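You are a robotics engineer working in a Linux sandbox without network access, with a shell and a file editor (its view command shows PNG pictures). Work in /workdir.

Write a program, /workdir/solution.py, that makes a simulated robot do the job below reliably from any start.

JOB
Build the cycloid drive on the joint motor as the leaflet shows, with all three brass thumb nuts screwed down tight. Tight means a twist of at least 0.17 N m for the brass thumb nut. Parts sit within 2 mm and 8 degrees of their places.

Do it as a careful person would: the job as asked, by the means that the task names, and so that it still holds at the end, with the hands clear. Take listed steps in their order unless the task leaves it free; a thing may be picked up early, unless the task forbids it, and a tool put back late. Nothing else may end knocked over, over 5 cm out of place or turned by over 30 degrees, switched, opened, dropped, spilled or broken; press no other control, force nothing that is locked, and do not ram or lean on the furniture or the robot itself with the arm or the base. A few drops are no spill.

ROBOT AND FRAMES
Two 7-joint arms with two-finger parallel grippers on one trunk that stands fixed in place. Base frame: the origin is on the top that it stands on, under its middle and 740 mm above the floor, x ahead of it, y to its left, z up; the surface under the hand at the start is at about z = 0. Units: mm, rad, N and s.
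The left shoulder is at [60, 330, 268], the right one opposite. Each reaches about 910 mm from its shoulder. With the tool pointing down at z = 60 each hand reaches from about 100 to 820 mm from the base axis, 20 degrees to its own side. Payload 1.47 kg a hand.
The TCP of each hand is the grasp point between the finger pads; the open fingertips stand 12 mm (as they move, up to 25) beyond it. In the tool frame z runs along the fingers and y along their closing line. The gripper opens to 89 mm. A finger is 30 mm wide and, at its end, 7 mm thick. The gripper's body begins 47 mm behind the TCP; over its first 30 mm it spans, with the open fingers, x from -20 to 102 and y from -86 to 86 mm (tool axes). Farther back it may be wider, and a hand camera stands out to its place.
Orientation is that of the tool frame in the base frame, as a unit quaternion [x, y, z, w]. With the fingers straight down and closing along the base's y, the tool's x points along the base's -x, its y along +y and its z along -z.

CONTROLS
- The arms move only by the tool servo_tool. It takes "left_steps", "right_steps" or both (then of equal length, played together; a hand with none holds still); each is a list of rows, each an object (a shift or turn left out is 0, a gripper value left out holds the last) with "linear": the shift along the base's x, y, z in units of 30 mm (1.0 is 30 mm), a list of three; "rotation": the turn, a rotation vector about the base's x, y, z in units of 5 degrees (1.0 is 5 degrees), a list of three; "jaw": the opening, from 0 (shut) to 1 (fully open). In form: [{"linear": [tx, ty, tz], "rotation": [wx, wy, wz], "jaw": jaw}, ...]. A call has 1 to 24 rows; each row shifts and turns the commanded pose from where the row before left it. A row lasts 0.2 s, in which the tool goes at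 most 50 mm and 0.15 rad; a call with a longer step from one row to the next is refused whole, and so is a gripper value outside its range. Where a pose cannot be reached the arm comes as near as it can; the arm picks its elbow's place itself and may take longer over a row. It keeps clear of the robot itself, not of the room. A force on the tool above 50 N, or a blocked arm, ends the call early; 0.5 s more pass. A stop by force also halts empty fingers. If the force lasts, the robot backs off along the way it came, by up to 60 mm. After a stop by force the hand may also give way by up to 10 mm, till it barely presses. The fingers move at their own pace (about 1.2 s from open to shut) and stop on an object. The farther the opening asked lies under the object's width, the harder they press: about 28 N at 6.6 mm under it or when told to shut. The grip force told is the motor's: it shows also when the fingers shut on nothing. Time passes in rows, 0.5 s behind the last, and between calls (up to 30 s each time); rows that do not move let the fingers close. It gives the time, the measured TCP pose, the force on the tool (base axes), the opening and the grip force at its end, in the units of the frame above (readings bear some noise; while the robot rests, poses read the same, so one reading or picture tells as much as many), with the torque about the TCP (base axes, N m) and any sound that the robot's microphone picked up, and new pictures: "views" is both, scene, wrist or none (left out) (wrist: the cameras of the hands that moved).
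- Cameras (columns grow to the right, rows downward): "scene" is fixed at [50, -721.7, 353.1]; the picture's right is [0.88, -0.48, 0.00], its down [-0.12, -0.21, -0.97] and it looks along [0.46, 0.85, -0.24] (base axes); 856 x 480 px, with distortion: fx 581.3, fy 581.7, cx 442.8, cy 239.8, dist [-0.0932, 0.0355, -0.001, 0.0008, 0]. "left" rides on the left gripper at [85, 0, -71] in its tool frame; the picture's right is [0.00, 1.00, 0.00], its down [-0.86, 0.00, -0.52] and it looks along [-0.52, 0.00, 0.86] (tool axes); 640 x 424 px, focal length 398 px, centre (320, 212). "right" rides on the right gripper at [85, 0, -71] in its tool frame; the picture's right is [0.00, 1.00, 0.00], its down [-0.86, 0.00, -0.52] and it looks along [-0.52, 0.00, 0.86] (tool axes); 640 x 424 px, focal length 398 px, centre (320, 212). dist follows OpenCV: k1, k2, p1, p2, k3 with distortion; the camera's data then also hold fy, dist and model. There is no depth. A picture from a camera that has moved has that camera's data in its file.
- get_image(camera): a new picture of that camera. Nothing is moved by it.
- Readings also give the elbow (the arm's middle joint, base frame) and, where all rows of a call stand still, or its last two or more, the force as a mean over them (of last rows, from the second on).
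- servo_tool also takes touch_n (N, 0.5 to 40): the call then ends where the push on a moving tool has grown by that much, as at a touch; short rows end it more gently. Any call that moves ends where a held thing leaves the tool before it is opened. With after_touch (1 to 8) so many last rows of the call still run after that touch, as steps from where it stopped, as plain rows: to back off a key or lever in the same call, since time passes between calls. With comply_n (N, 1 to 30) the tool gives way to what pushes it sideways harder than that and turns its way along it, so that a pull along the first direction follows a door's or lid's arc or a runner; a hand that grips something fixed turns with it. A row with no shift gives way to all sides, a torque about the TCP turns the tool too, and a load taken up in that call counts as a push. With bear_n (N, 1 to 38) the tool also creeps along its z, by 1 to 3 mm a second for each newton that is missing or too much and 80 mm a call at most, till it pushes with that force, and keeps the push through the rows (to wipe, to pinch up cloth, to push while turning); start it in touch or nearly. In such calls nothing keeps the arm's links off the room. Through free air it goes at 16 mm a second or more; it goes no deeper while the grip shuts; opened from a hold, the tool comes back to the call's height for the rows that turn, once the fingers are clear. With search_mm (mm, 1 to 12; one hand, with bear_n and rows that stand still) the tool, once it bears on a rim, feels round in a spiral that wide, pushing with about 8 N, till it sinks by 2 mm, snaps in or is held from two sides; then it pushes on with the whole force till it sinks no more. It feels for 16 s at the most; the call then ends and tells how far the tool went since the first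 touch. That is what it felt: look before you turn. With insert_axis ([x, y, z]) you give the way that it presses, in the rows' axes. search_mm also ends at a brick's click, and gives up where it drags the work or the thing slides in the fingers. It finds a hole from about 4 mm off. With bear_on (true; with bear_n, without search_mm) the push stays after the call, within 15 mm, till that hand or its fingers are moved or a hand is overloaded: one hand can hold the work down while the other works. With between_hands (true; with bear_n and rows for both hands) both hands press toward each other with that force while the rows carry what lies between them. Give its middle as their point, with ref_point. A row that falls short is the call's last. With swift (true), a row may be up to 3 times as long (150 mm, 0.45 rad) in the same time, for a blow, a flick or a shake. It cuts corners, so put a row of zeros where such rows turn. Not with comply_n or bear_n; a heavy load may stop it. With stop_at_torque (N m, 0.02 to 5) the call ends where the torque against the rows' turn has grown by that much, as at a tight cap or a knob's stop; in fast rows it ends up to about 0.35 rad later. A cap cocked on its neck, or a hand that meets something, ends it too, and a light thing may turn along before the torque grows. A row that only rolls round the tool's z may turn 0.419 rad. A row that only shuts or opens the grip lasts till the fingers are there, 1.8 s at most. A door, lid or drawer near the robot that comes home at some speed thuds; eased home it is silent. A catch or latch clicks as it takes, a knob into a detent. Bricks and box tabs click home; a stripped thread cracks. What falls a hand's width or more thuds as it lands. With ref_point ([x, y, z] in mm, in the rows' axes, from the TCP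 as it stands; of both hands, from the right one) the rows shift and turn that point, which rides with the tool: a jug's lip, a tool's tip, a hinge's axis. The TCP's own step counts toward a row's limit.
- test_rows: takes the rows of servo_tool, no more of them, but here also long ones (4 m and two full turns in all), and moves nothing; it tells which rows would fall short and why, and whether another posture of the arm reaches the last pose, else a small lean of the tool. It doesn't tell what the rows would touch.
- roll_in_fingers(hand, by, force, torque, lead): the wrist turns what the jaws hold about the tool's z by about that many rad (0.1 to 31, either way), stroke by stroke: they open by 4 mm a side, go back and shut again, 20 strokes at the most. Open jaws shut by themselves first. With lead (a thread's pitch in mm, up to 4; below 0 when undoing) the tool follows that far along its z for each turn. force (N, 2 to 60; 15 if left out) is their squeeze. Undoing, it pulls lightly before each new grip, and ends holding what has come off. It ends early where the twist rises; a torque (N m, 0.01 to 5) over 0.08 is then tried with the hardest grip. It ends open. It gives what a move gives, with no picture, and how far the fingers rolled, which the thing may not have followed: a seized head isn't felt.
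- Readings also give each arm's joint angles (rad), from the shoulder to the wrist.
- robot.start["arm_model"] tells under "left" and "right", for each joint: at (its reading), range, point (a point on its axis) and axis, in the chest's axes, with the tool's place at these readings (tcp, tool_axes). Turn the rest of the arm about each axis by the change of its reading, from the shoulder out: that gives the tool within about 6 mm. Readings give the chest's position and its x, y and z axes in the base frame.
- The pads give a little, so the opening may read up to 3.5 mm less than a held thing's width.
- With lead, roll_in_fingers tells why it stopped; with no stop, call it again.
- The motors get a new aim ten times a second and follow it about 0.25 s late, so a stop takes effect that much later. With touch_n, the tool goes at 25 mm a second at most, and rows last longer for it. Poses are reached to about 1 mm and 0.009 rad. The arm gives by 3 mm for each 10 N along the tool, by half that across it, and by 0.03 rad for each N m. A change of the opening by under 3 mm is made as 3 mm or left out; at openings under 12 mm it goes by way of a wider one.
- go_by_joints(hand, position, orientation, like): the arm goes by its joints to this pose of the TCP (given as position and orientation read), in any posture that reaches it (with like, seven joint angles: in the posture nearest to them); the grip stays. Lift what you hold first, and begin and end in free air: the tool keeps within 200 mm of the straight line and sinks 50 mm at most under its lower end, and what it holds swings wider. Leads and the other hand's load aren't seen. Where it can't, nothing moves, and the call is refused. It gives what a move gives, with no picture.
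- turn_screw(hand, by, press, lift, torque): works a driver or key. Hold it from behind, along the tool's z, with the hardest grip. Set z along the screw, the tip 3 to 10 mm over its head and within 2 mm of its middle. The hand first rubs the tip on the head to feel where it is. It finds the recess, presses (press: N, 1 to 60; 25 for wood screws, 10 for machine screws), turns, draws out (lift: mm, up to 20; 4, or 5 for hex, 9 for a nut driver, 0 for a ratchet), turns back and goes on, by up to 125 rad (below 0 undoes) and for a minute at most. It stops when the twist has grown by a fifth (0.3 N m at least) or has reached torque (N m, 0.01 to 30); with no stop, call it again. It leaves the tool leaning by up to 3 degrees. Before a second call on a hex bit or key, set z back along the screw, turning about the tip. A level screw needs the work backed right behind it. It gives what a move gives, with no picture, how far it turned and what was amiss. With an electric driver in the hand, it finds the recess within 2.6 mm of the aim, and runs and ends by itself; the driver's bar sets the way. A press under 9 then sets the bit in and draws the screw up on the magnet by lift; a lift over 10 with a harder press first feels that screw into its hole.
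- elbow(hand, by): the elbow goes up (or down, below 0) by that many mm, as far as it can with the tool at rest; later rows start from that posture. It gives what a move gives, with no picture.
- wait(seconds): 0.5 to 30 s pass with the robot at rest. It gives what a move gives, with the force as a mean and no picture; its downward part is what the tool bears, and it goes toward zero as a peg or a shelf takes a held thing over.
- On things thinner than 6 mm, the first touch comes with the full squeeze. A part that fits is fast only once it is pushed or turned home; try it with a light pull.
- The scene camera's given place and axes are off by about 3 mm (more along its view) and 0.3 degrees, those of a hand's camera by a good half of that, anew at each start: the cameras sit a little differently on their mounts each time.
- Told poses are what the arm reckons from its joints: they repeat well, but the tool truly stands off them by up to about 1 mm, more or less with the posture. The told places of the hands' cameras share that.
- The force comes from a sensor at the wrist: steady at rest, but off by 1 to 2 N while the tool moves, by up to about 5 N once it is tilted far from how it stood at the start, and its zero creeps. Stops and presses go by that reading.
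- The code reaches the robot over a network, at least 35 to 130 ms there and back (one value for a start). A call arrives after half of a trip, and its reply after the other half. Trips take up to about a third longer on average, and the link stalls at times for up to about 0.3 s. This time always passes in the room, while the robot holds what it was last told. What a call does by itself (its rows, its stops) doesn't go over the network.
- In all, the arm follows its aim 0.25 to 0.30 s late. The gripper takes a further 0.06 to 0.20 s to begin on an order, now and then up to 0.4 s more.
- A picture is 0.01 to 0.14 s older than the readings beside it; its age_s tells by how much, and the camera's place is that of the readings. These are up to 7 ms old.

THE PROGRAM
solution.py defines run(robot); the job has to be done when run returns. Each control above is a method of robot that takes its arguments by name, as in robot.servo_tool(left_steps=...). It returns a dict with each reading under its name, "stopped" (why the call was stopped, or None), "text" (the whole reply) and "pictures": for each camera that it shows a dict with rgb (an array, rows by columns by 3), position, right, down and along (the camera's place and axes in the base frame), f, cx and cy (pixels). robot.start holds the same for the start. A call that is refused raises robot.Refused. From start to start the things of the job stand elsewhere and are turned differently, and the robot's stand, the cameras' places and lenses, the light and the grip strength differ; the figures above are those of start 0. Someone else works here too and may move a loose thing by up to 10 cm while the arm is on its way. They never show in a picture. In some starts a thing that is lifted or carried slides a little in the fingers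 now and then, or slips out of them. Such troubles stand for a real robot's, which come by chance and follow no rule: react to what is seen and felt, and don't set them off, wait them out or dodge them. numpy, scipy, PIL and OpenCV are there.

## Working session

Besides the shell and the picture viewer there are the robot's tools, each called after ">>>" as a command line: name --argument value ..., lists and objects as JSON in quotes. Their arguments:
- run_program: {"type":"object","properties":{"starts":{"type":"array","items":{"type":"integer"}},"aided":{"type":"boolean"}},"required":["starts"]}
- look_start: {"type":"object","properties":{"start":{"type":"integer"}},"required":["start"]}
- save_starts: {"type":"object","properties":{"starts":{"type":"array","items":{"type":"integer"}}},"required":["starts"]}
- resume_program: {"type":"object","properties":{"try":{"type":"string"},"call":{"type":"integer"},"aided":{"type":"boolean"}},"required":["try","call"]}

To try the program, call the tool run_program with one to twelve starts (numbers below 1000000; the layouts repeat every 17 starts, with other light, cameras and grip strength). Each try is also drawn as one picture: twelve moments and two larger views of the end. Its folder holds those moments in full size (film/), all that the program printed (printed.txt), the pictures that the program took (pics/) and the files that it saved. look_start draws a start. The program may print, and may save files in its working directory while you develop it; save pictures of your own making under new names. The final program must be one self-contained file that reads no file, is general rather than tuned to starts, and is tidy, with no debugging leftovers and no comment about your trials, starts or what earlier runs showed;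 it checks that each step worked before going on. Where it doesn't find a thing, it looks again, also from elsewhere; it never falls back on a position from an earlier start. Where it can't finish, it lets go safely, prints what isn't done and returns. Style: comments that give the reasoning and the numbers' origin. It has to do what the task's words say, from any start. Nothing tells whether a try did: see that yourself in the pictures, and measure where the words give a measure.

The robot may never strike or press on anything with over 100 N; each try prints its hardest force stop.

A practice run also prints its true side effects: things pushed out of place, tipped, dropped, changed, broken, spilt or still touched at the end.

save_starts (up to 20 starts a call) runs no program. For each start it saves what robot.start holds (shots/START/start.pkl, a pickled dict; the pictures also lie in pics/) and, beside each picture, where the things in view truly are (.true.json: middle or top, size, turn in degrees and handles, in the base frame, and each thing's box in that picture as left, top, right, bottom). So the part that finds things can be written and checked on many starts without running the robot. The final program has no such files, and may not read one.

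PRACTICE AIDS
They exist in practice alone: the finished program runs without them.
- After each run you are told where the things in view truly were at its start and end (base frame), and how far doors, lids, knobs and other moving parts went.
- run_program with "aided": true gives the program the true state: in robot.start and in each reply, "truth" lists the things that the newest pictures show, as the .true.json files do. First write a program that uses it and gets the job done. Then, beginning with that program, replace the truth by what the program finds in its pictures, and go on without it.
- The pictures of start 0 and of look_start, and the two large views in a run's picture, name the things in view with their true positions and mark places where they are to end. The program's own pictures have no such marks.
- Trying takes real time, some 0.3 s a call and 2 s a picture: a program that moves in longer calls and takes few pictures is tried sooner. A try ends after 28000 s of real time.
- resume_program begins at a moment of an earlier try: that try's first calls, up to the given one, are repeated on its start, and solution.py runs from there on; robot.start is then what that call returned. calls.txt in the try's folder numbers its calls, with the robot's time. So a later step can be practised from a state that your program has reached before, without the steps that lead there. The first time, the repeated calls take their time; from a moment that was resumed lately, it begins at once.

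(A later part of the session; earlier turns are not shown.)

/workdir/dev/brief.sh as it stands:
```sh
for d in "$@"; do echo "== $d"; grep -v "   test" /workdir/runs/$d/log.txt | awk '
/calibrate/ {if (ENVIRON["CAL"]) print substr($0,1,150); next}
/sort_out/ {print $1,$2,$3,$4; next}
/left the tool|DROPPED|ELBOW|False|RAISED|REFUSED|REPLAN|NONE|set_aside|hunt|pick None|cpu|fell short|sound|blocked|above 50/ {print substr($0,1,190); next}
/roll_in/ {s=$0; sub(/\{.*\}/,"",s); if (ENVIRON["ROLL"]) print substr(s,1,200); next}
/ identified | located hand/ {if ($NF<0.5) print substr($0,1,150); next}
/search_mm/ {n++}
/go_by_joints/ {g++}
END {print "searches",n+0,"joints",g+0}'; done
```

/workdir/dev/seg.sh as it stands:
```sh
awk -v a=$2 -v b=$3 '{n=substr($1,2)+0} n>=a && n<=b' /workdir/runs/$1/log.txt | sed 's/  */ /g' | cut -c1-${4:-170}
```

```bash
cd /workdir/dev; sh brief.sh $(cd ../runs; ls -d 041*) | cut -c1-170
```

```text
== 041_start71
[69 90] sort_out 16/16
[137 199] ELBOW [-104.   349.1  516. ] forecast [-182.  170.  202.] most 495 [203.26 149.88  73.11  -1.05  -0.  ] [ 0.33 -0.71  0.74  3.02  0.66  0.8  -0.59]
[140 201] ELBOW [-105.   350.   514.9] forecast [-65. 381. 533.] most 495 [203.18 149.8   73.11  -1.05  -0.  ] [ 0.34 -0.71  0.74  3.02  0.66  0.8  -0.59]
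[296 431] set_aside roller [356.15 238.39   7.  ] tilt 0.00 yaw -0.06 hand [399.61 247.2  103.14   0.2   -0.45]
[403 573]    servo_tool right {} [304.6, -205.1, 101.6] [-0.1, 0.7, 0.1] 0.0 stopped in row 6 (right hand): the held thing left the tool; the commanded pose is now the []
[403 573] play RAISED Missed()
[431 608] sort_out 6/6
[440 627] examine REPLAN
[441 628] pick None
[460 662] set_aside hub [ 356.15 -238.39   17.1 ] tilt 2.05 yaw 0.30 hand [ 411.37 -221.31  112.68    0.3    -0.45]
[512 706] set_aside hub [ 356.15 -238.39   17.1 ] tilt 2.05 yaw 0.30 hand [ 370.37 -233.99  122.96    0.3     0.  ]
[559 740] set_aside hub [ 384.81 -229.52   17.1 ] tilt 2.05 yaw 0.30 hand [ 440.16 -212.4   113.45    0.3    -0.45]
[564 753] play the arm fell short [ 329.3 -229.   360. ]
[575 767] examine REPLAN
[576 768] pick None
[577 772] REFUSED go_by_joints it found no way there; nothing moved
[579 776] cpu 93 grip 28.6 28.0 elbow y (504.0, 1, [398.1, 234.8, 334.2])
searches 1 joints 16
== 041_start72
[69 93] sort_out 16/16
[134 194] ELBOW [-112.   333.2  511. ] forecast [-61. 289. 537.] most 495 [243.16 232.22  73.11  -0.26  -0.  ] [ 0.16 -0.77  0.49  3.11  0.47  0.81 -0.07]
[137 196] ELBOW [-112.   332.1  511. ] forecast [-85. 387. 522.] most 495 [243.37 232.24  73.02  -0.26  -0.  ] [ 0.16 -0.77  0.49  3.11  0.47  0.8  -0.07]
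[164 230] ELBOW [-83.1 219.  503.9] forecast [-64. 273. 533.] most 495 [289.41 250.52  73.    -0.26  -0.  ] [-0.43 -0.74  0.94  2.97  0.82  0.86 -0.51]
[326 385] set_aside roller [332.05 181.38   7.  ] tilt 0.00 yaw -0.24 hand [357.84 167.29 108.01  -0.5   -0.3 ]
[376 460] set_aside roller [517.7  284.08   7.  ] tilt 0.00 yaw -0.20 hand [507.87 312.85 106.68   1.9   -0.3 ]
[435 540] ELBOW [-142.1  234.9  465. ] forecast [-180.  169.  341.] most 495 [244.57 147.67  80.23  -0.26  -0.  ] [-0.22 -0.91  1.15  2.88  0.99  1.04 -0.2 ]
[446 553] ELBOW [ 76.1 276.  560.1] forecast [ 39. 243. 552.] most 495 [334.16  27.6  106.51  -0.37  -0.  ] [-0.66 -0.08  1.49  2.43  0.13  0.72  0.37]
[634 1336] cpu 78 grip 28.6 28.5 elbow y (457.0, 1, [412.1, 210.4, 274.8])
searches 0 joints 15
== 041_start73
[69 94] sort_out 16/16
[195 289] ELBOW [-111.   353.2  511. ] forecast [-210.  253.  365.] most 446 [175.26 120.37  73.1   -1.05  -0.  ] [ 0.37 -0.72  0.88  2.98  0.76  0.83 -0.52]
[198 292] ELBOW [-112.   354.   510.1] forecast [-65. 381. 533.] most 446 [175.41 120.67  73.22  -1.05  -0.  ] [ 0.38 -0.72  0.87  2.99  0.76  0.83 -0.52]
[312 387] ELBOW [-110.   177.9  458.8] forecast [-85. 231. 508.] most 446 [222.35 258.6   73.61  -0.52  -0.3 ] [-0.52 -0.94  1.12  2.91  0.76  1.27 -0.71]
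[315 389] ELBOW [-111.   178.2  458.9] forecast [-85. 243. 513.] most 446 [222.16 258.74  73.86  -0.52  -0.3 ] [-0.52 -0.94  1.12  2.92  0.77  1.27 -0.71]
[325 406] set_aside roller [332.05 181.38   7.  ] tilt 0.00 yaw 0.02 hand [358.24 167.07 107.22  -0.5   -0.3 ]
[362 459] ELBOW [-37.  199.9 516.9] forecast [-40. 240. 534.] most 446 [292.69 356.48  73.11  -0.    -0.  ] [-0.7  -0.69  0.76  3.01  0.67  0.8  -0.58]
[365 461] ELBOW [-37.9 200.1 517.1] forecast [-44. 245. 534.] most 446 [292.39 356.63  73.31   0.    -0.  ] [-0.7  -0.7   0.76  3.01  0.68  0.8  -0.58]
[567 918] ELBOW [-132.   326.1  496. ] forecast [-152.  255.  463.] most 446 [164.65 219.18  73.62  -0.79  -0.3 ] [ 0.17 -0.82  0.79  3.02  0.56  1.18 -0.42]
[570 921] ELBOW [-133.   325.9  494.9] forecast [-89. 372. 522.] most 446 [164.72 219.32  73.84  -0.79  -0.3 ] [ 0.17 -0.82  0.79  3.02  0.56  1.18 -0.42]
[579 938] set_aside nut [200.61  53.73   7.5 ] tilt 0.00 yaw -0.32 hand [214.32  26.8  107.01  -1.1   -0.3 ]
[620 1211] ELBOW [-42.  165.  494.1] forecast [-45. 205. 517.] most 446 [231.32 325.4   73.62   0.    -0.3 ] [-0.79 -0.8   0.95  2.95  0.64  1.19 -0.51]
[623 1214] ELBOW [-42.9 165.  493. ] forecast [-46. 207. 518.] most 446 [231.31 325.72  73.75   0.    -0.3 ] [-0.79 -0.81  0.95  2.95  0.64  1.19 -0.51]
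[633 1232] set_aside nut [356.15 238.39   7.5 ] tilt 0.00 yaw -0.30 hand [384.57 229.6  106.34  -0.3   -0.3 ]
[667 1494] REFUSED go_by_joints it found no way there; nothing moved
[667 1494] cpu 101 grip 28.9 28.8 elbow y (430.0, 1, [364.7, 285.1, 340.2])
searches 2 joints 12
== 041_start74
[69 90] sort_out 16/16
[183 243] ELBOW [-113.9  347.1  509.1] forecast [-217.  221.  285.] most 495 [181.67 121.84  73.11  -1.05  -0.  ] [ 0.34 -0.72  0.9   2.98  0.77  0.84 -0.53]
[186 246] ELBOW [-113.2  346.9  510. ] forecast [-69. 372. 533.] most 495 [181.42 121.6   73.14  -1.05  -0.  ] [ 0.34 -0.72  0.9   2.98  0.77  0.83 -0.54]
[216 282] ELBOW [-85.1 226.  506.9] forecast [-66. 280. 533.] most 495 [286.53 248.78  73.19  -0.26  -0.  ] [-0.39 -0.74  0.91  2.98  0.79  0.85 -0.48]
[304 341] ELBOW [-173.9  302.1  450.1] forecast [-217.  226.  298.] most 495 [146.47 181.14  73.62  -1.05  -0.3 ] [ 0.08 -0.98  1.12  2.93  0.8   1.32 -0.67]
[307 343] ELBOW [-174.2  303.   450.1] forecast [-103.  350.  516.] most 495 [146.55 181.06  73.55  -1.05  -0.3 ] [ 0.09 -0.98  1.11  2.93  0.8   1.32 -0.67]
[319 363] set_aside roller [332.05 181.38   7.  ] tilt 0.00 yaw 0.54 hand [358.68 166.83 107.19  -0.5   -0.3 ]
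[442 525] identified hub [ 441.81 -302.68   36.04] tilt 0.00 yaw 0.75 share 0.47
[443 528] examine RAISED Missed()
[471 558] sort_out 6/6
[650 1385] cpu 81 grip 28.6 28.4 elbow y (454.0, 1, [432.3, 237.5, 324.1])
searches 0 joints 12
== 041_start75
[70 92] sort_out 16/16
[85 127] examine REPLAN
[86 129] pick None
[164 235] ELBOW [ 89.  435.1 545.1] forecast [138. 513. 490.] most 595 [334.74 169.88  98.96  -0.53  -0.  ] [-1.7   0.45  2.18  2.72 -0.54  0.78  0.4 ]
[167 238] ELBOW [ 90.  434.  545.2] forecast [139. 511. 491.] most 595 [334.78 169.87  95.93  -0.53  -0.  ] [-1.7   0.44  2.18  2.72 -0.54  0.77  0.4 ]
[171 244] ELBOW [ 69.8 470.1 531.1] forecast [121. 526. 483.] most 595 [335.6  170.1  150.    -0.52  -0.  ] [-1.78  0.6   2.32  2.66 -0.52  0.98  0.43]
[304 428] set_aside roller [332.05 478.62   7.  ] tilt 0.00 yaw -0.02 hand [370.73 499.75 103.57   0.5   -0.45]
[479 662] ELBOW [-58.  214.  516.2] forecast [-54. 257. 533.] most 595 [297.51 303.34  73.46   0.    -0.  ] [-0.54 -0.69  0.83  2.99  0.72  0.81 -0.39]
[568 1304] cpu 65 grip 28.5 28.5 elbow y (549.9, 1, [357.5, 294.7, 370.3])
searches 0 joints 14
== 041_start76
[69 94] sort_out 16/16
[216 299] ELBOW [-118.9  191.   461. ] forecast [-143.  139.  372.] most 445 [277.6  171.11  73.11  -0.52  -0.  ] [-0.44 -0.91  1.23  2.85  1.04  1.03 -0.64]
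[247 343] ELBOW [-99.9 368.  516. ] forecast [-134.  259.  482.] most 445 [219.32 185.95  73.11  -0.79  -0.  ] [ 0.39 -0.74  0.51  3.09  0.48  0.78 -0.36]
[385 531] set_aside hub [183.2  -13.11  36.  ] tilt 0.00 yaw 0.61 hand [193.71  13.92 132.74   1.2   -0.3 ]
[464 607] set_aside large bearing [ 345.53 -209.28    5.  ] tilt 0.00 yaw 0.15 hand [ 367.93 -199.81  105.79    0.4    -0.3 ]
[638 1142] ELBOW [-111.9  235.9  491.9] forecast [-84. 273. 522.] most 445 [207.72 258.41  73.62  -0.52  -0.3 ] [-0.28 -0.81  0.92  2.98  0.61  1.18 -0.54]
[641 1145] ELBOW [-114.   236.8  491. ] forecast [-90. 290. 522.] most 445 [207.64 258.24  73.58  -0.52  -0.3 ] [-0.28 -0.82  0.92  2.98  0.61  1.18 -0.54]
[650 1161] set_aside nut [332.05 181.38   7.5 ] tilt 0.00 yaw 0.02 hand [357.37 167.54 107.42  -0.5   -0.3 ]
[685 1391] cpu 99 grip 28.9 28.6 elbow y (392.1, 1, [398.4, 235.4, 306.9])
searches 0 joints 11
== 041_start77
[67 91] sort_out 16/16
[254 285] set_aside roller [332.05 181.38   7.  ] tilt 0.00 yaw 0.02 hand [357.87 167.27 107.88  -0.5   -0.3 ]
[344 343] ELBOW [-107.2  238.   496.9] forecast [-90. 285. 521.] most 395 [202.17 245.56  73.76  -0.    -0.3 ] [-0.3  -0.81  0.83  3.    0.69  1.2  -0.14]
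[353 359] set_aside roller [275.98 107.62   7.  ] tilt 0.00 yaw -0.30 hand [303.99  98.95 106.34  -0.3   -0.3 ]
[395 424] ELBOW [-122.9  344.9  501.9] forecast [-126.  281.  495.] most 395 [163.35 225.76  73.61  -0.79  -0.3 ] [ 0.26 -0.8   0.67  3.05  0.48  1.15 -0.37]
[398 427] ELBOW [-124.1  346.   501. ] forecast [-88. 384. 521.] most 395 [163.29 225.78  73.71  -0.79  -0.3 ] [ 0.26 -0.8   0.67  3.05  0.48  1.15 -0.37]
[407 443] set_aside roller [275.98 107.62   7.  ] tilt 0.00 yaw -0.02 hand [296.97  86.   107.22  -0.8   -0.3 ]
[446 498] ELBOW [-57.1 202.8 511.1] forecast [-51. 253. 533.] most 395 [298.7  304.02  73.1    0.     0.  ] [-0.59 -0.72  0.88  2.98  0.76  0.83 -0.43]
[541 658] set_aside hub [ 442.13 -211.79   36.  ] tilt 0.00 yaw 0.62 hand [ 472.53 -180.5   126.77    0.8    -0.45]
[676 1026] set_aside nut [489.17  36.39   7.5 ] tilt 0.00 yaw -0.07 hand [449.28  63.68 102.51  -0.6    0.5 ]
[742 1472] cpu 131 grip 28.5 28.5 elbow y (385.0, 402, [163.1, 226.2, 73.1])
searches 1 joints 12
== 041_start78
[69 94] sort_out 16/16
[83 129] ELBOW [-103.1  252.8  505. ] forecast [-75. 298. 531.] most 545 [266.26 199.35  73.11  -1.05  -0.  ] [-0.2  -0.74  0.95  2.96  0.82  0.85 -1.06]
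[189 264] ELBOW [-66.9 224.9 516. ] forecast [-63. 274. 533.] most 545 [288.24 315.66  73.11   0.    -0.  ] [-0.48 -0.71  0.72  3.03  0.64  0.8  -0.36]
[192 267] ELBOW [-66.9 225.1 515.8] forecast [-64. 276. 533.] most 545 [288.16 315.39  73.18   0.    -0.  ] [-0.48 -0.71  0.73  3.03  0.65  0.8  -0.36]
[197 274] pick None
[205 285] identified roller [293.16 309.39   7.08] tilt 0.00 yaw -0.00 share 0.00
[206 286] examine RAISED Missed()
[234 321] sort_out 12/12
[255 374] set_aside roller [368.45 299.05   7.  ] tilt 0.00 yaw -0.10 hand [398.16 296.07 107.64  -0.1   -0.3 ]
[301 437] ELBOW [-86.1 212.1 499.1] forecast [-82. 266. 522.] most 545 [206.48 318.29  73.61   0.    -0.3 ] [-0.5  -0.81  0.7   3.04  0.52  1.17 -0.35]
[304 439] ELBOW [-87.2 211.  497.9] forecast [-86. 271. 520.] most 545 [206.38 318.2   73.72   0.    -0.3 ] [-0.5  -0.81  0.7   3.04  0.52  1.17 -0.35]
[313 456] set_aside roller [368.45 299.05   7.  ] tilt 0.00 yaw -0.10 hand [397.87 296.1  107.13  -0.1   -0.3 ]
[478 621] set_aside small bearing [345.53 209.28   7.  ] tilt 0.00 yaw -0.14 hand [373.17 197.59 106.86  -0.4   -0.3 ]
[530 703] set_aside disc [ 393.22 -262.45   14.  ] tilt 0.00 yaw 0.18 hand [ 402.5  -238.59  115.      1.2    -0.3 ]
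[699 1360] ELBOW [-60. 209. 512.] forecast [-73. 268. 527.] most 545 [271.14 372.35  73.61   0.26   0.  ] [-0.62 -0.75  0.59  3.08  0.56  0.81 -0.32]
[702 1362] ELBOW [-61.  209.2 512. ] forecast [-73. 268. 527.] most 545 [271.33 371.87  73.62   0.26   0.  ] [-0.61 -0.75  0.59  3.08  0.57  0.8  -0.31]
[726 1599] cpu 122 grip 26.6 26.4 elbow y (541.9, 690, [254.5, 134.4, 149.9])
searches 1 joints 14
== 041_start79
[69 94] sort_out 16/16
[132 186] identified roller [453.65  74.86   7.01] tilt 0.00 yaw 0.00 share 0.44
[133 187] examine RAISED Missed()
[161 220] sort_out 14/14
[290 400] ELBOW [-93.  277.9 518.1] forecast [-82. 323. 529.] most 445 [271.86 278.25  73.11  -0.26  -0.  ] [-0.15 -0.72  0.56  3.08  0.51  0.78 -0.36]
[293 402] ELBOW [-91.  277.9 519. ] forecast [-81. 323. 530.] most 445 [272.66 277.81  72.94  -0.26  -0.  ] [-0.16 -0.71  0.56  3.07  0.51  0.78 -0.36]
[318 445] ELBOW [-80.9 170.  474.9] forecast [-63. 227. 519.] most 445 [191.64 281.33  71.85  -0.26  -0.45] [-0.63 -0.87  1.1   2.92  0.68  1.36 -0.55]
[321 447] ELBOW [-80.9 170.  474.9] forecast [-64. 232. 520.] most 445 [191.88 281.09  71.65  -0.26  -0.45] [-0.63 -0.87  1.1   2.92  0.68  1.36 -0.55]
[330 464] set_aside roller [356.15 238.39   7.  ] tilt 0.00 yaw -0.03 hand [398.24 225.37 102.66  -0.3   -0.45]
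[359 507]    servo_tool left {} [406.8, 322.7, 359.3] [-0.9, -0.2, 0.0] 18.8 stopped in row 5 (left hand): the arm was blocked (forearm on something outside); the comm []
[361 509]    servo_tool left {} [403.7, 332.4, 359.5] [-0.3, -0.4, 0.3] 18.8 stopped in row 4 (left hand): the arm was blocked (forearm on something outside); the comm []
[380 538] ELBOW [129.  284.1 554. ] forecast [-77.  86. 369.] most 445 [334.86 -21.73 113.24  -1.44  -0.  ] [ 0.13  0.13  0.78  2.29 -0.12  0.77 -0.43]
[441 637] set_aside hub [ 332.05 -181.38   36.  ] tilt 0.00 yaw -0.02 hand [ 358.62 -166.86  133.2     0.5    -0.3 ]
[612 1404] cpu 90 grip 28.5 28.6 elbow y (491.9, 359, [406.8, 322.7, 359.3])
searches 1 joints 15
== 041_start81
[67 93] sort_out 16/16
[365 377] ELBOW [116.1 290.  557.8] forecast [-90.  92. 365.] most 395 [299.51 124.09  46.24  -1.2   -0.3 ] [ 0.16  0.07  0.61  2.55 -0.22  0.83 -0.26]
[368 382] set_aside roller [297.1  130.29   7.  ] tilt 0.00 yaw 0.11 hand [308.08 102.05 106.67  -1.2   -0.3 ]
[475 475] set_aside roller [332.05 181.38   7.  ] tilt 0.00 yaw 0.02 hand [357.82 167.3  107.13  -0.5   -0.3 ]
[519 537] ELBOW [179.  273.1 535.1] forecast [-59.  85. 389.] most 395 [334.87 -73.33 112.91  -1.31  -0.  ] [ 0.14  0.33  0.87  2.12 -0.34  0.83 -0.09]
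[733 1374] cpu 90 grip 28.5 28.6 elbow y (407.0, 1, [375.4, 271.0, 324.9])
searches 0 joints 10
== 041_start82
[69 93] sort_out 16/16
[105 153] identified roller [150.27 -45.32   7.01] tilt 0.00 yaw -0.00 share 0.46
[106 154] examine RAISED Missed()
[134 189] sort_out 15/15
[153 225] ELBOW [-72.9 116.1 427. ] forecast [-91.  92. 363.] most 395 [312.78 -41.88  98.01  -0.91  -0.  ] [-0.81 -0.99  1.59  2.2   1.1   1.22 -0.68]
[186 281] set_aside roller [200.61  53.73   7.  ] tilt 0.00 yaw -0.82 hand [199.7   22.41 106.42  -1.6   -0.3 ]
[339 432] ELBOW [-140.1  257.2  476.1] forecast [-97. 312. 520.] most 395 [191.35 222.77  73.68  -0.79  -0.3 ] [-0.14 -0.88  1.02  2.96  0.69  1.22 -0.64]
[348 448] set_aside roller [297.1  130.29   7.  ] tilt 0.00 yaw 0.08 hand [320.13 110.89 106.65  -0.7   -0.3 ]
[385 504] ELBOW [-128.  308.  498.] forecast [-115.  170.  449.] most 395 [249.61 259.23  78.1    0.    -0.  ] [ 0.02 -0.84  0.5   3.12  0.5   0.86  0.03]
[388 506] ELBOW [-128.9  309.1  497. ] forecast [-104.  379.  512.] most 395 [249.51 259.16  78.16   0.    -0.  ] [ 0.02 -0.84  0.5   3.12  0.5   0.86  0.02]
[390 509]    servo_tool left {'touch_n': 6} [250.0, 261.4, 77.3] [-0.8, 0.3, -0.5] 23.9 stopped in row 1 (left hand): the arm was blocked (forearm on something outside); 
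[391 510]    servo_tool left {} [249.6, 261.9, 110.7] [-0.5, 0.5, -0.4] 23.9 stopped in row 3 (left hand): the arm was blocked; the commanded pose is now the measured  []
[391 510] pick None
[392 512]    servo_tool left {} [248.5, 263.4, 114.5] [-0.9, 0.6, -0.2] 23.9 stopped in row 2 (left hand): the arm was blocked (forearm on something outside); the comm []
[470 559] set_aside roller [332.05 181.38   7.  ] tilt 0.00 yaw 0.02 hand [357.58 167.43 106.63  -0.5   -0.3 ]
[512 624] set_aside roller [297.1  130.29   7.  ] tilt 0.00 yaw 0.09 hand [337.67  96.12  97.42  -0.7   -0.6 ]
[558 686] ELBOW [161.  281.  543.9] forecast [-91. 119. 415.] most 395 [284.71 -73.   113.03  -1.32  -0.  ] [ 0.04  0.27  1.05  2.23 -0.33  0.81 -0.01]
[572 711] ELBOW [-118.   230.1  485.2] forecast [-157.  208.  431.] most 395 [  86.   -142.    195.3    -1.05   -0.  ] [-0.25 -0.75  1.49  2.03  0.79  1.29 -0.1 ]
[575 714] ELBOW [-78.8 205.  498.8] forecast [-129.  199.  458.] most 395 [  82.46 -141.32   80.23   -1.05   -0.  ] [-0.47 -0.6   1.93  2.17  0.75  0.89 -0.05]
[647 819] set_aside large bearing [ 363.82 -391.59    5.  ] tilt 0.00 yaw -0.20 hand [ 401.98 -399.32  102.73   -0.2    -0.45]
[742 1127] ELBOW [-144.   227.2  459. ] forecast [-165.  201.  414.] most 395 [242.56 131.95  73.59  -0.79  -0.  ] [-0.25 -0.92  1.23  2.85  1.05  1.05 -0.71]
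[801 1602] cpu 136 grip 28.6 28.3 elbow y (426.1, 391, [249.6, 261.9, 110.7])
searches 1 joints 16
== 041_start84
[67 90] sort_out 16/16
[339 407] set_aside roller [363.82 268.41   7.  ] tilt 0.00 yaw 0.06 hand [393.87 262.32 107.53  -0.2   -0.3 ]
[588 1124] carry False
[596 1153] set_aside nut [363.82 391.59   7.5 ] tilt 0.00 yaw 3.08 hand [363.75 391.24 108.82   0.2    0.  ]
[630 1381] cpu 81 grip 28.7 28.4 elbow y (403.1, 1, [368.9, 132.3, 355.1])
searches 3 joints 11
```

View /workdir/runs/041_start71/film.png

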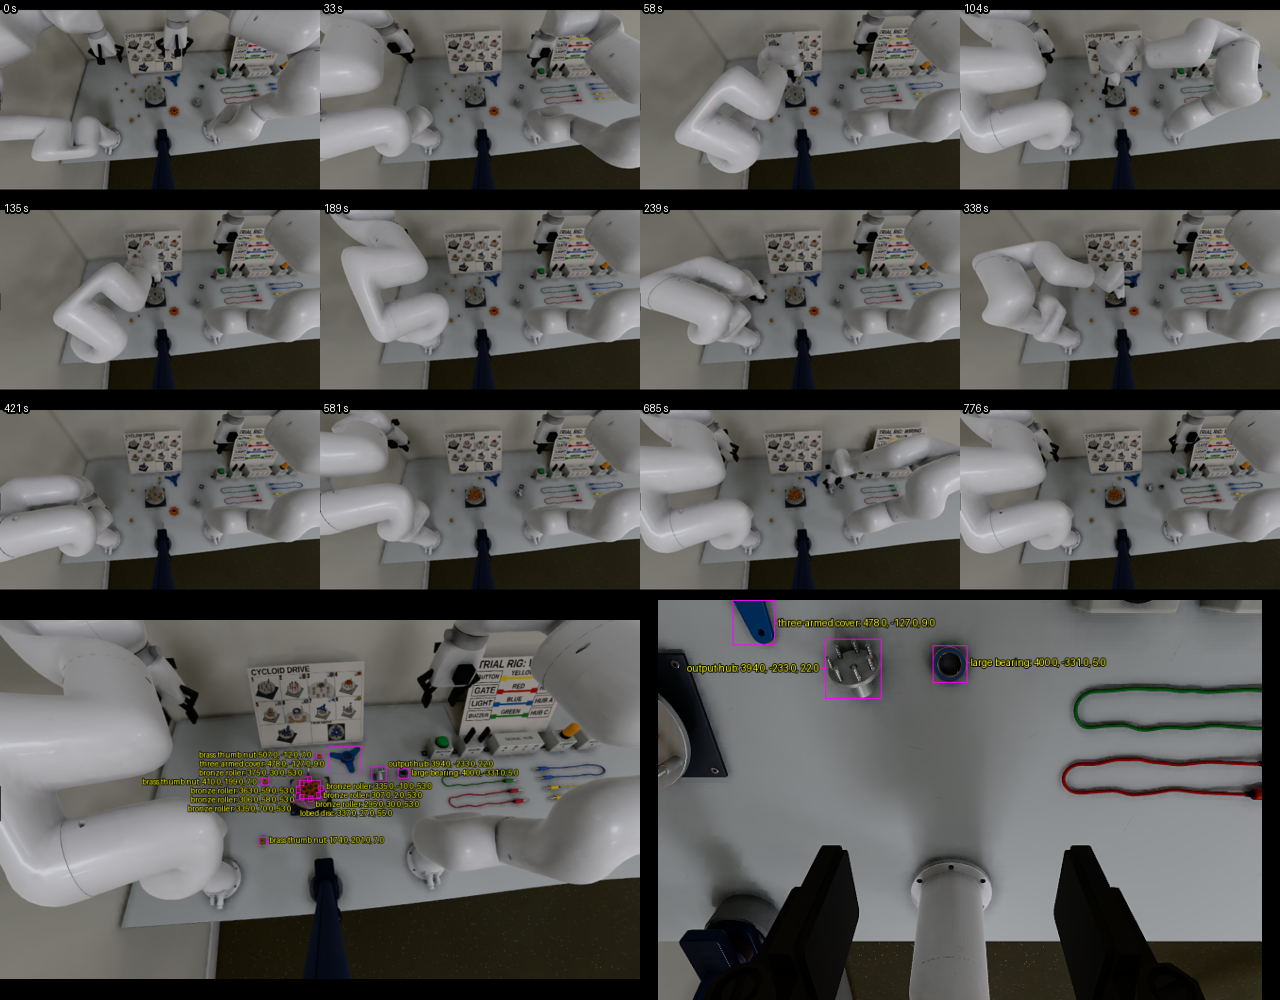

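```bash
cd /workdir/dev; sh seg.sh 041_start71 390 580 175 | grep -v "   test\|travel no\|likeliest" ; sh seg.sh 041_start71 390 580 175 | grep -c "travel no"
```

```text
[391 557] located hub [ 264.46 -262.16 36. ] tilt 0.00 yaw 0.00 d [ 0.05 0. -0. ] share 0.73
[391 557] located hub [ 264.39 -262.17 36. ] tilt 0.00 yaw 0.45 d [0.02 0. 0. ] share 0.74
[391 557] located hub [ 260.91 -279.42 17.1 ] tilt 2.05 yaw 1.11 d [ 0.04 -0.02 -0. ] share 0.42
[391 557] located hub [ 269.98 -276.73 17.03] tilt 2.05 yaw 1.55 d [-0.13 -0.02 -0.04] share 0.41
[391 557] located hub [ 268.07 -253.08 17.1 ] tilt 2.05 yaw -1.63 d [ 0.21 -4.04 -0.02] share 0.35
[391 557] located hub [ 253.65 -244.61 17.08] tilt 2.05 yaw -0.64 d [-1.72 0.13 -0.01] share 0.39
[391 557] located hub [ 268.52 -261.06 13.87] tilt 3.14 yaw 1.31 d [ 0.02 -0.02 -0.06] share 0.69
[391 557] identified hub [ 264.39 -262.17 36. ] tilt 0.00 yaw 0.45 share 0.74
[394 561] identified hub [ 264.3 -262.12 36.01] tilt 0.00 yaw 0.45 share 0.74
[399 570] pick hub [ -0.12 0. -21.39] tilt 0.00 yaw 0.19 w 24.1 at [ 264.3 -262. 102.4]
[401 571] located hand hub [ -0.11 -0.08 -21.55] tilt 0.00 yaw 0.66 d [ 0.01 -0.08 -0.16] share 0.81
[403 573] servo_tool right {} [304.6, -205.1, 101.6] [-0.1, 0.7, 0.1] 0.0 stopped in row 6 (right hand): the held thing left the tool; the commanded pose is now the []
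[403 573] play RAISED Missed()
[431 608] located cover [ 492.92 -123.77 12.5 ] tilt 0.00 yaw 1.22 d [0.92 0.23 0. ] share 0.91
[431 608] sort_out 6/6 co(493,-124) nu(174,202) nu(508,-12) nu(410,200) la(400,-330) hu(342,-290)
[434 619] approach hub [ 342. -290. 36.] tilt 0.00 yaw 0.00 right [ 342. -290. 57.1 0.26 0. ] cost -10.3 elbow [ -72.9 -355.1 533. ] swing -6
[436 620] located hub [ 341.21 -292.23 35.99] tilt 0.00 yaw 0.15 d [-0.04 0.09 -0. ] share 0.47
[436 620] located hub [ 341.17 -292.27 35.99] tilt 0.00 yaw 0.21 d [-0.05 0.02 -0.01] share 0.50
[436 620] located hub [ 326.6 -298.93 17.08] tilt 2.05 yaw 0.41 d [-2.26 1.02 -0.02] share 0.64
[436 620] located hub [ 345.02 -306.27 17.09] tilt 2.05 yaw 1.97 d [ 0.82 1.44 -0.02] share 0.38
[436 620] located hub [ 342.11 -290.77 17.07] tilt 2.05 yaw -1.68 d [ 2.04 1.09 -0.02] share 0.31
[436 620] located hub [ 333.72 -281.23 17.11] tilt 2.05 yaw -0.66 d [-0.48 3.73 0. ] share 0.38
[436 620] located hub [ 348.67 -289.27 13.97] tilt 3.14 yaw -2.13 d [-0.26 -0.02 -0.01] share 0.50
[436 620] identified hub [ 326.6 -298.93 17.08] tilt 2.05 yaw 0.41 share 0.64
[439 625] identified hub [ 326.93 -299.12 16.96] tilt 2.05 yaw 0.42 share 0.62
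[440 627] examine REPLAN
[441 628] pick None
[444 634] approach hub [ 326.93 -299.12 16.96] tilt 2.05 yaw 0.42 right [ 348.3 -289.6 41.31 0.42 -0.45] cost 8.8 elbow [ 122.9 -315.1 559. ] swing 3
[446 635] located hub [ 326.88 -299.18 16.75] tilt 2.05 yaw 0.42 d [-0.06 -0.01 -0.09] share 0.66
[446 635] located hub [ 340.63 -291.25 36.01] tilt 0.00 yaw 0.91 d [-3.16 3.44 0.06] share 0.31
[446 635] located hub [ 326.96 -299.15 16.88] tilt 2.05 yaw 0.42 d [-0.02 -0.37 -0.12] share 0.67
[446 635] located hub [ 345.23 -306.4 16.91] tilt 2.05 yaw 1.79 d [ 0.84 0.17 -0.04] share 0.27
[446 635] located hub [ 348.73 -280.15 17.01] tilt 2.05 yaw -2.10 d [ 2.5 1.99 -0.07] share 0.28
[446 635] located hub [ 326.84 -288.28 17.2 ] tilt 2.05 yaw -0.18 d [ 0.06 -4.23 0.09] share 0.37
[446 635] located hub [ 345.76 -290.58 13.97] tilt 3.14 yaw 0.91 d [-3.18 -1.01 -0.05] share 0.39
[446 635] identified hub [ 326.96 -299.15 16.88] tilt 2.05 yaw 0.42 share 0.67
[449 643] identified hub [ 326.79 -299.07 16.5 ] tilt 2.05 yaw 0.42 share 0.70
[455 655] pick hub [-10.48 -0. -31.2 ] tilt 2.50 yaw 0.00 w 53.6 at [ 365.5 -281.5 81. ]
[458 660] servo_tool right {'touch_n': 3} [379.8, -230.6, 40.2] [-0.3, 0.6, 0.2] 53.6 stopped in row 10 (right hand): the force on the tool changed by as much as was asked; th
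[460 662] set_aside hub [ 356.15 -238.39 17.1 ] tilt 2.05 yaw 0.30 hand [ 411.37 -221.31 112.68 0.3 -0.45]
[464 671] go_by_joints left {} [400.2, 340.3, 360.4] [-0.4, -0.3, 0.0] 0.0 []
[466 673] test left left hand would fall short: row 13 (row 13: the arm would meet the other arm; short by 23.0 mm and 0.087 rad; 
[467 673] test left left hand would fall short: row 13 (row 13: the arm would meet the other arm; short by 27.0 mm and 0.105 rad; 
[468 673] test left left hand would fall short: row 13 (row 13: the arm would meet the other arm; short by 20.0 mm and 0.07 rad; a
[469 673] test left left hand would fall short: row 13 (row 13: the arm would meet the other arm; short by 23.0 mm and 0.087 rad; 
[470 673] test left left hand would fall short: row 13, 14 (row 13: the arm would meet the other arm; short by 27.0 mm and 0.087 r
[471 673] test left left hand would fall short: row 13 (row 13: the arm would meet the other arm; short by 31.0 mm and 0.122 rad; 
[472 673] test left left hand would fall short: row 13 (row 13: the arm would meet the other arm; short by 15.0 mm and 0.052 rad; 
[473 673] test left left hand would fall short: row 13 (row 13: the arm would meet the other arm; short by 19.0 mm and 0.07 rad; a
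[474 673] test left left hand would fall short: row 13, 14 (row 13: the arm would meet the other arm; short by 31.0 mm and 0.105 r
[475 673] test left left hand would fall short: row 13, 14 (row 13: the arm would meet the other arm; short by 35.0 mm and 0.14 ra
[476 673] test left left hand would fall short: row 13 (row 13: the arm would meet the other arm; short by 23.0 mm and 0.087 rad; 
[477 673] test left left hand would fall short: row 13 (row 13: the arm would meet the other arm; short by 27.0 mm and 0.105 rad; 
[478 673] test left left hand would fall short: row 13, 14 (row 13: the arm would meet the other arm; short by 22.0 mm and 0.07 ra
[479 673] test left left hand would fall short: row 12, 13, 15 (row 12: the arm would meet the other arm; short by 25.0 mm and 0.1
[480 673] test left left hand would fall short: row 13 (row 13: the arm would meet the other arm; short by 20.0 mm and 0.07 rad; a
[481 673] test left left hand would fall short: row 13 (row 13: the arm would meet the other arm; short by 23.0 mm and 0.087 rad; 
[482 673] test left left hand would fall short: row 13, 14 (row 13: the arm would meet the other arm; short by 27.0 mm and 0.087 r
[483 673] test left left hand would fall short: row 13 (row 13: the arm would meet the other arm; short by 31.0 mm and 0.122 rad; 
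[484 673] test left left hand would fall short: row 13, 14 (row 13: the arm would meet the other arm; short by 26.0 mm and 0.087 r
[485 673] test left left hand would fall short: row 12, 13, 15 (row 12: the arm would meet the other arm; short by 29.0 mm and 0.1
[486 673] test left left hand would fall short: row 13 (row 13: the arm would meet the other arm; short by 15.0 mm and 0.052 rad; 
[487 673] test left left hand would fall short: row 13 (row 13: the arm would meet the other arm; short by 19.0 mm and 0.07 rad; a
[488 673] test left left hand would fall short: row 13, 14 (row 13: the arm would meet the other arm; short by 31.0 mm and 0.105 r
[489 673] test left left hand would fall short: row 13, 14 (row 13: the arm would meet the other arm; short by 35.0 mm and 0.14 ra
[490 673] test left left hand would fall short: row 13, 14 (row 13: the arm would meet the other arm; short by 55.0 mm and 0.192 r
[491 673] test left left hand would fall short: row 13, 15 (row 13: the arm would meet the other arm; short by 56.0 mm and 0.227 r
[492 673] test left left hand would fall short: row 13, 14 (row 13: the arm would meet the other arm; short by 26.0 mm and 0.087 r
[493 673] test left left hand would fall short: row 12, 13, 15 (row 12: the arm would meet the other arm; short by 29.0 mm and 0.1
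[495 680] approach hub [ 356.15 -238.39 17.1 ] tilt 2.05 yaw 0.30 right [ 370.99 -233.79 43.25 0.3 0. ] cost 6.9 elbow [ -25.9 -344.9 553.3] swing 11
[497 681] located hub [ 357.47 -237.82 17.1 ] tilt 2.05 yaw 0.31 d [-0.04 -0.01 -0.01] share 0.68
[497 681] located hub [ 372.2 -231.99 35.95] tilt 0.00 yaw 0.81 d [ 0.31 -0.6 -0.02] share 0.37
[497 681] located hub [ 357.47 -237.78 17.1 ] tilt 2.05 yaw 0.31 d [-0.05 -0.21 -0.01] share 0.69
[497 681] located hub [ 379.1 -237.78 17.07] tilt 2.05 yaw 1.83 d [ 0.06 -1.88 -0.01] share 0.41
[497 681] located hub [ 369.86 -228.72 17.1 ] tilt 2.05 yaw -1.71 d [-4.5 4.15 0. ] share 0.32
[497 681] located hub [ 368. -221.08 17.09] tilt 2.05 yaw -0.73 d [-0.68 -0.15 -0.01] share 0.42
[497 681] located hub [ 380.53 -229.58 13.94] tilt 3.14 yaw 2.38 d [ 0.69 0.48 -0.02] share 0.58
[497 681] identified hub [ 357.47 -237.78 17.1 ] tilt 2.05 yaw 0.31 share 0.69
[500 686] identified hub [ 357.86 -237.85 16.9 ] tilt 2.05 yaw 0.31 share 0.68
[507 698] pick hub [-14.88 0. -25.84] tilt 2.05 yaw -0.00 w 53.6 at [ 372.7 -233.8 87.6]
[510 703] servo_tool right {'touch_n': 3} [369.7, -234.3, 42.5] [-0.7, 0.5, 0.1] 53.6 stopped in row 10 (right hand): the force on the tool changed by as much as was asked; th
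[512 706] set_aside hub [ 356.15 -238.39 17.1 ] tilt 2.05 yaw 0.30 hand [ 370.37 -233.99 122.96 0.3 0. ]
[515 711] test left left hand would fall short: row 13 (row 13: the arm would meet the other arm; short by 24.0 mm and 0.087 rad; 
[516 711] test left left hand would fall short: row 13 (row 13: the arm would meet the other arm; short by 29.0 mm and 0.122 rad; 
[517 711] test left left hand would fall short: row 13 (row 13: the arm would meet the other arm; short by 20.0 mm and 0.07 rad; a
[518 711] test left left hand would fall short: row 13 (row 13: the arm would meet the other arm; short by 25.0 mm and 0.105 rad; 
[519 711] test left left hand would fall short: row 13, 14 (row 13: the arm would meet the other arm; short by 28.0 mm and 0.105 r
[520 711] test left left hand would fall short: row 13 (row 13: the arm would meet the other arm; short by 33.0 mm and 0.122 rad; 
[521 711] test left left hand would fall short: row 13 (row 13: the arm would meet the other arm; short by 17.0 mm and 0.052 rad; 
[522 711] test left left hand would fall short: row 13 (row 13: the arm would meet the other arm; short by 20.0 mm and 0.087 rad; 
[523 711] test left left hand would fall short: row 13, 14 (row 13: the arm would meet the other arm; short by 33.0 mm and 0.122 r
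[524 711] test left left hand would fall short: row 13, 14 (row 13: the arm would meet the other arm; short by 37.0 mm and 0.14 ra
[525 711] test left left hand would fall short: row 13 (row 13: the arm would meet the other arm; short by 24.0 mm and 0.087 rad; 
[526 711] test left left hand would fall short: row 13 (row 13: the arm would meet the other arm; short by 29.0 mm and 0.122 rad; 
[527 711] test left left hand would fall short: row 13, 14 (row 13: the arm would meet the other arm; short by 23.0 mm and 0.087 r
[528 711] test left left hand would fall short: row 12, 13, 15 (row 12: the arm would meet the other arm; short by 26.0 mm and 0.1
[529 711] test left left hand would fall short: row 13 (row 13: the arm would meet the other arm; short by 20.0 mm and 0.07 rad; a
[530 711] test left left hand would fall short: row 13 (row 13: the arm would meet the other arm; short by 25.0 mm and 0.105 rad; 
[531 711] test left left hand would fall short: row 13, 14 (row 13: the arm would meet the other arm; short by 28.0 mm and 0.105 r
[532 711] test left left hand would fall short: row 13 (row 13: the arm would meet the other arm; short by 33.0 mm and 0.122 rad; 
[533 711] test left left hand would fall short: row 13, 14 (row 13: the arm would meet the other arm; short by 27.0 mm and 0.105 r
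[534 711] test left left hand would fall short: row 12, 13, 15 (row 12: the arm would meet the other arm; short by 30.0 mm and 0.1
[535 711] test left left hand would fall short: row 13 (row 13: the arm would meet the other arm; short by 17.0 mm and 0.052 rad; 
[536 711] test left left hand would fall short: row 13 (row 13: the arm would meet the other arm; short by 20.0 mm and 0.087 rad; 
[537 711] test left left hand would fall short: row 13, 14 (row 13: the arm would meet the other arm; short by 33.0 mm and 0.122 r
[538 711] test left left hand would fall short: row 13, 14 (row 13: the arm would meet the other arm; short by 37.0 mm and 0.14 ra
[539 711] test left left hand would fall short: row 13, 14 (row 13: the arm would meet the other arm; short by 56.0 mm and 0.209 r
[540 711] test left left hand would fall short: row 13, 14, 15 (row 13: the arm would meet the other arm; short by 58.0 mm and 0.2
[541 711] test left left hand would fall short: row 13, 14 (row 13: the arm would meet the other arm; short by 27.0 mm and 0.105 r
[542 711] test left left hand would fall short: row 12, 13, 15 (row 12: the arm would meet the other arm; short by 30.0 mm and 0.1
[544 718] approach hub [ 356.15 -238.39 17.1 ] tilt 2.05 yaw 0.30 right [ 378.52 -231.52 41.45 0.3 -0.45] cost 9.3 elbow [ 164. -303.1 546. ] swing -5
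[546 720] located hub [ 356.71 -241.36 17.06] tilt 2.05 yaw 0.31 d [-0.01 -0.04 -0.02] share 0.77
[546 720] located hub [ 372.39 -235.53 36.04] tilt 0.00 yaw 0.80 d [-0.35 0.72 0.02] share 0.31
[546 720] located hub [ 356.7 -241.34 17.06] tilt 2.05 yaw 0.31 d [ 0.02 -0.12 -0.02] share 0.77
[546 720] located hub [ 366.55 -253.37 17.07] tilt 2.05 yaw 1.26 d [-4.72 -2.64 -0.01] share 0.36
[546 720] located hub [ 376.57 -237.67 17.12] tilt 2.05 yaw 3.13 d [0.14 0.07 0.01] share 0.30
[546 720] located hub [ 356.09 -236.04 17.08] tilt 2.05 yaw -0.00 d [-0.02 -7.08 -0.01] share 0.45
[546 720] located hub [ 372.86 -236.48 13.88] tilt 3.14 yaw -2.34 d [ 0.2 -0.01 -0.05] share 0.44
[546 720] identified hub [ 356.71 -241.36 17.06] tilt 2.05 yaw 0.31 share 0.77
[549 724] identified hub [ 356.63 -241.39 16.8 ] tilt 2.05 yaw 0.30 share 0.83
[554 733] pick hub [-10.26 0. -31.95] tilt 2.50 yaw 0.00 w 54.0 at [ 397.4 -229.1 81.3]
[557 738] servo_tool right {'touch_n': 3} [406.3, -222.6, 41.1] [-0.8, 0.8, 0.6] 54.0 stopped in row 10 (right hand): the force on the tool changed by as much as was asked; th
[559 740] set_aside hub [ 384.81 -229.52 17.1 ] tilt 2.05 yaw 0.30 hand [ 440.16 -212.4 113.45 0.3 -0.45]
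[564 753] play the arm fell short [ 329.3 -229. 360. ]
[565 753] test left left hand would fall short: row 9 (row 9: the arm would meet the other arm; short by 8.0 mm and 0.0 rad; anoth
[566 753] test left left hand would fall short: row 3, 4, 5, 6, 7 (row 3: the arm would meet the other arm; short by 6.0 mm and 0.
[569 760] approach hub [ 384.81 -229.52 17.1 ] tilt 2.05 yaw 0.30 left [ 392.13 -227.25 41.45 -2.84 -0.45] cost 6.2 elbow [226. 146. 433.2] swing 74
[571 761] located hub [ 383.1 -234.22 17.1 ] tilt 2.05 yaw 0.10 d [-4.11 1.32 0.01] share 0.80
[571 761] located hub [ 390.94 -229.04 35.96] tilt 0.00 yaw 0.66 d [-1.9 0.22 -0.03] share 0.38
[571 761] located hub [ 383.09 -234.22 17.12] tilt 2.05 yaw 0.10 d [ 0.01 -0.03 0.01] share 0.80
[571 761] located hub [ 396.49 -237.04 17.05] tilt 2.05 yaw 2.66 d [-0.82 -0.7 -0.02] share 0.41
[571 761] located hub [ 398.05 -236.07 17.07] tilt 2.05 yaw 2.86 d [ 0.25 -3.56 -0.02] share 0.39
[571 761] located hub [ 384.1 -213.35 17.1 ] tilt 2.05 yaw -1.58 d [ 0.87 1.03 -0. ] share 0.27
[571 761] located hub [ 381.63 -233.11 13.96] tilt 3.14 yaw 2.46 d [-0.12 2.43 -0.01] share 0.28
[571 761] identified hub [ 383.1 -234.22 17.1 ] tilt 2.05 yaw 0.10 share 0.80
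[574 765] identified hub [ 383.04 -234.08 17.1 ] tilt 2.05 yaw 0.10 share 0.80
[575 767] examine REPLAN
[576 768] pick None
[577 772] REFUSED go_by_joints it found no way there; nothing moved
[579 776] go_by_joints left {} [400.3, 340.0, 359.8] [-0.6, -0.2, 0.1] 64.4 []
[579 776] cpu 93 grip 28.6 28.0 elbow y (504.0, 1, [398.1, 234.8, 334.2])
29
```

```bash
cd /workdir/dev; sh seg.sh 041_start79 335 382 200 | grep -v "likeliest"; echo; sh seg.sh 041_start82 370 400 200; echo;  sh seg.sh 041_start73 655 670 200
```

```text
[336 474] identified roller [356.81 238.4 7. ] tilt 0.00 yaw -0.00 share 0.83
[339 477] identified roller [357.04 238.15 6.89] tilt 0.00 yaw -0.00 share 0.84
[344 484] pick roller [ -0.53 0. -21.01] tilt 0.00 yaw 0.26 w 13.7 at [357.1 237.9 44.2]
[346 485] located hand roller [ -0.32 0.19 -21.09] tilt 0.00 yaw 0.26 d [ 0.21 0.19 -0.08] share 0.87
[350 491] located hand roller [ -0.34 0.21 -21.16] tilt 0.00 yaw 0.26 d [-0.01 0.02 -0.07] share 0.80
[352 495] servo_tool left {'touch_n': 4} [363.5, -48.9, 74.6] [-1.4, -0.4, 0.7] 13.7 stopped in row 10 (left hand): the force on the tool changed by as much as was asked; the []
[352 495] insert roller True yaw -2.22 off [-0.14 -0.96 0.44] w 13.7
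[356 499] located roller [364.14 -48.91 53.85] tilt 0.00 yaw 0.00 d [ 0.23 -0.98 0.85] share 0.79
[359 507] servo_tool left {} [406.8, 322.7, 359.3] [-0.9, -0.2, 0.0] 18.8 stopped in row 5 (left hand): the arm was blocked (forearm on something outside); the comm []
[361 509] servo_tool left {} [403.7, 332.4, 359.5] [-0.3, -0.4, 0.3] 18.8 stopped in row 4 (left hand): the arm was blocked (forearm on something outside); the comm []
[361 509] travel no left [400. 340. 360. 0. 0.]
[363 513] go_by_joints left {} [399.9, 339.8, 360.8] [-0.3, -0.4, 0.3] 18.8 []
[366 520] approach small bearing [146. 20. 7.] tilt 0.00 yaw 0.00 left [146. 20. 28.1 -0.79 0. ] cost -12.5 elbow [-210.1 236.1 352.9] swing -285
[368 521] identified small bearing [146.38 21.38 6.98] tilt 0.00 yaw 0.00 share 0.73
[371 524] identified small bearing [146.35 21.29 6.91] tilt 0.00 yaw 0.00 share 0.78
[376 531] pick small bearing [ 0.27 -0. -21.19] tilt 0.01 yaw 0.78 w 22.0 at [146.5 21.9 44. ]
[378 532] located hand small bearing [ 0.99 0.14 -21.17] tilt 0.01 yaw 0.78 d [0.72 0.14 0.03] share 0.90
[380 538] ELBOW [129. 284.1 554. ] forecast [-77. 86. 369.] most 445 [334.86 -21.73 113.24 -1.44 -0. ] [ 0.13 0.13 0.78 2.29 -0.12 0.77 -0.43]
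[382 538] located hand small bearing [ 0.95 0.16 -21.13] tilt 0.01 yaw 0.78 d [-0.04 0.02 0.03] share 0.86

[372 482] servo_tool left {'touch_n': 4} [256.8, -98.5, 74.4] [-0.5, 0.7, 0.7] 13.5 stopped in row 10 (left hand): the force on the tool changed by as much as was asked; the []
[372 482] insert roller True yaw -1.26 off [ 0.81 -0.34 0.01] w 13.5
[376 486] located roller [257.46 -99.27 54.01] tilt 0.00 yaw 0.00 d [ 0.93 -0.85 1.01] share 0.80
[380 495] travel no left [252. 258. 188.1 -0.26 0. ]
[380 495] travel no left [252. 258. 188.1 -0.52 0. ]
[380 495] travel no left [252. 258. 188.1 -0. 0. ]
[380 495] travel no left [252. 258. 188.1 -0.79 0. ]
[380 495] travel no left [252. 258. 188.1 0.26 0. ]
[380 495] travel no left [252. 258. 188.1 -1.05 0. ]
[380 495] travel no left [252. 258. 188.1 0.52 0. ]
[380 495] travel no left [252. 258. 188.1 -1.31 0. ]
[380 495] travel no left [252. 258. 188.1 0.79 0. ]
[380 495] travel no left [252. 258. 188.1 -1.57 0. ]
[380 495] travel no left [252. 258. 188.1 1.05 0. ]
[380 495] travel no left [252. 258. 188.1 -1.83 0. ]
[380 495] travel no left [252. 258. 188.1 1.31 0. ]
[380 495] travel no left [252. 258. 188.1 -2.09 0. ]
[380 495] travel no left [252. 258. 188.1 1.57 0. ]
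[380 495] travel no left [252. 258. 188.1 -2.36 0. ]
[380 495] travel no left [252. 258. 188.1 1.83 0. ]
[380 495] travel no left [252. 258. 188.1 -2.62 0. ]
[380 495] travel no left [252. 258. 188.1 2.09 0. ]
[380 495] travel no left [252. 258. 188.1 -2.88 0. ]
[380 495] travel no left [252. 258. 193.1 -0.26 0. ]
[380 495] travel no left [252. 258. 193.1 -0.52 0. ]
[382 500] approach roller [252. 258. 7.] tilt 0.00 yaw 0.00 left [252. 258. 33.1 -0. 0. ] cost -4.7 elbow [-144.9 133.8 358. ] swing -255
[384 501] identified roller [249.61 259.23 7. ] tilt 0.00 yaw -0.00 share 0.80
[385 504] ELBOW [-128. 308. 498.] forecast [-115. 170. 449.] most 395 [249.61 259.23 78.1 0. -0. ] [ 0.02 -0.84 0.5 3.12 0.5 0.86 0.03]
[387 505] identified roller [249.51 259.16 7.06] tilt 0.00 yaw -0.00 share 0.83
[388 506] ELBOW [-128.9 309.1 497. ] forecast [-104. 379. 512.] most 395 [249.51 259.16 78.16 0. -0. ] [ 0.02 -0.84 0.5 3.12 0.5 0.86 0.02]
[390 509] servo_tool left {'touch_n': 6} [250.0, 261.4, 77.3] [-0.8, 0.3, -0.5] 23.9 stopped in row 1 (left hand): the arm was blocked (forearm on something outside); the comm []
[391 510] servo_tool left {} [249.6, 261.9, 110.7] [-0.5, 0.5, -0.4] 23.9 stopped in row 3 (left hand): the arm was blocked; the commanded pose is now the measured []
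[391 510] pick None
[392 512] servo_tool left {} [248.5, 263.4, 114.5] [-0.9, 0.6, -0.2] 23.9 stopped in row 2 (left hand): the arm was blocked (forearm on something outside); the comm []
[393 514] go_by_joints left {} [400.0, 339.7, 359.8] [-0.7, 0.4, -0.2] 23.9 []
[394 514] test right right hand would fall short: row 13, 14, 15, 16, 17, 18, 19 (row 13: the arm would meet the other arm; short b
[395 514] test right right hand would fall short: row 11, 12, 13, 14, 15, 16, 17 (row 11: the arm would meet the other arm; short b
[395 514] travel no right [249.51 259.16 188.16 1.31 0. ]
[396 514] test right right hand would fall short: row 13, 14, 15, 16, 17, 18, 19 (row 13: the arm would meet the other arm; short b
[397 514] test right right hand would fall short: row 11, 12, 13, 14, 15, 16, 17 (row 11: the arm would meet the other arm; short b
[397 514] travel no right [249.51 259.16 188.16 1.05 0. ]
[398 514] test right right hand would fall short: row 13, 14, 15, 16, 17, 18, 19 (row 13: the arm would meet the other arm; short b
[399 514] test right right hand would fall short: row 11, 12, 13, 14, 15, 16, 17 (row 11: the arm would meet the other arm; short b
[399 514] travel no right [249.51 259.16 188.16 1.57 0. ]
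[400 514] test right right hand would fall short: row 13, 14, 15, 16, 17, 18, 19 (row 13: the arm would meet the other arm; short b

[655 1262] located hand nut [ 0.44 0.23 -20.71] tilt 0.01 yaw -0.04 d [-0.01 0.11 -0.04] share 0.90
[657 1265] servo_tool left {'touch_n': 4} [303.4, -73.8, 111.3] [0.1, -1.1, 0.3] 23.8 stopped in row 6 (left hand): the force on the tool changed by as much as was asked; the c []
[657 1265] insert nut True yaw -1.00 off [0.28 0.12 0.79] w 23.8
[658 1333] roll_in_fingers left {'by': 25, 'force': 60, 'torque': 0.18000000000000002, 'lead': 1} [303.6, -74.2, 108.4] [-0.4, -0.3, 0.1] 35.6 ['fingers rolled: 18.326']
[659 1399] roll_in_fingers left {'by': 25, 'force': 60, 'torque': 0.18000000000000002, 'lead': 1} [303.7, -73.4, 106.0] [-0.2, -0.3, -0.2] 35.6 ['fingers rolled: 15.708']
[661 1437] roll_in_fingers left {'by': 25, 'force': 60, 'torque': 0.18000000000000002, 'lead': 1} [304.4, -74.0, 105.3] [0.1, -0.1, -0.1] 35.6 the twist at the wrist rose to the torque asked for ['fin
[663 1489] roll_in_fingers left {'by': 6, 'force': 60, 'torque': 0.25, 'lead': 1} [303.9, -73.6, 104.0] [-0.1, -0.2, 0.2] 35.6 the twist at the wrist rose to the torque asked for ['fingers rolled: 3.2
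[666 1491] located nut [304.15 -75.05 84.89] tilt 0.00 yaw -0.00 d [ 0.51 -0.89 0.39] share 0.88
[667 1494] REFUSED go_by_joints it found no way there; nothing moved
[667 1494] cpu 101 grip 28.9 28.8 elbow y (430.0, 1, [364.7, 285.1, 340.2])
```

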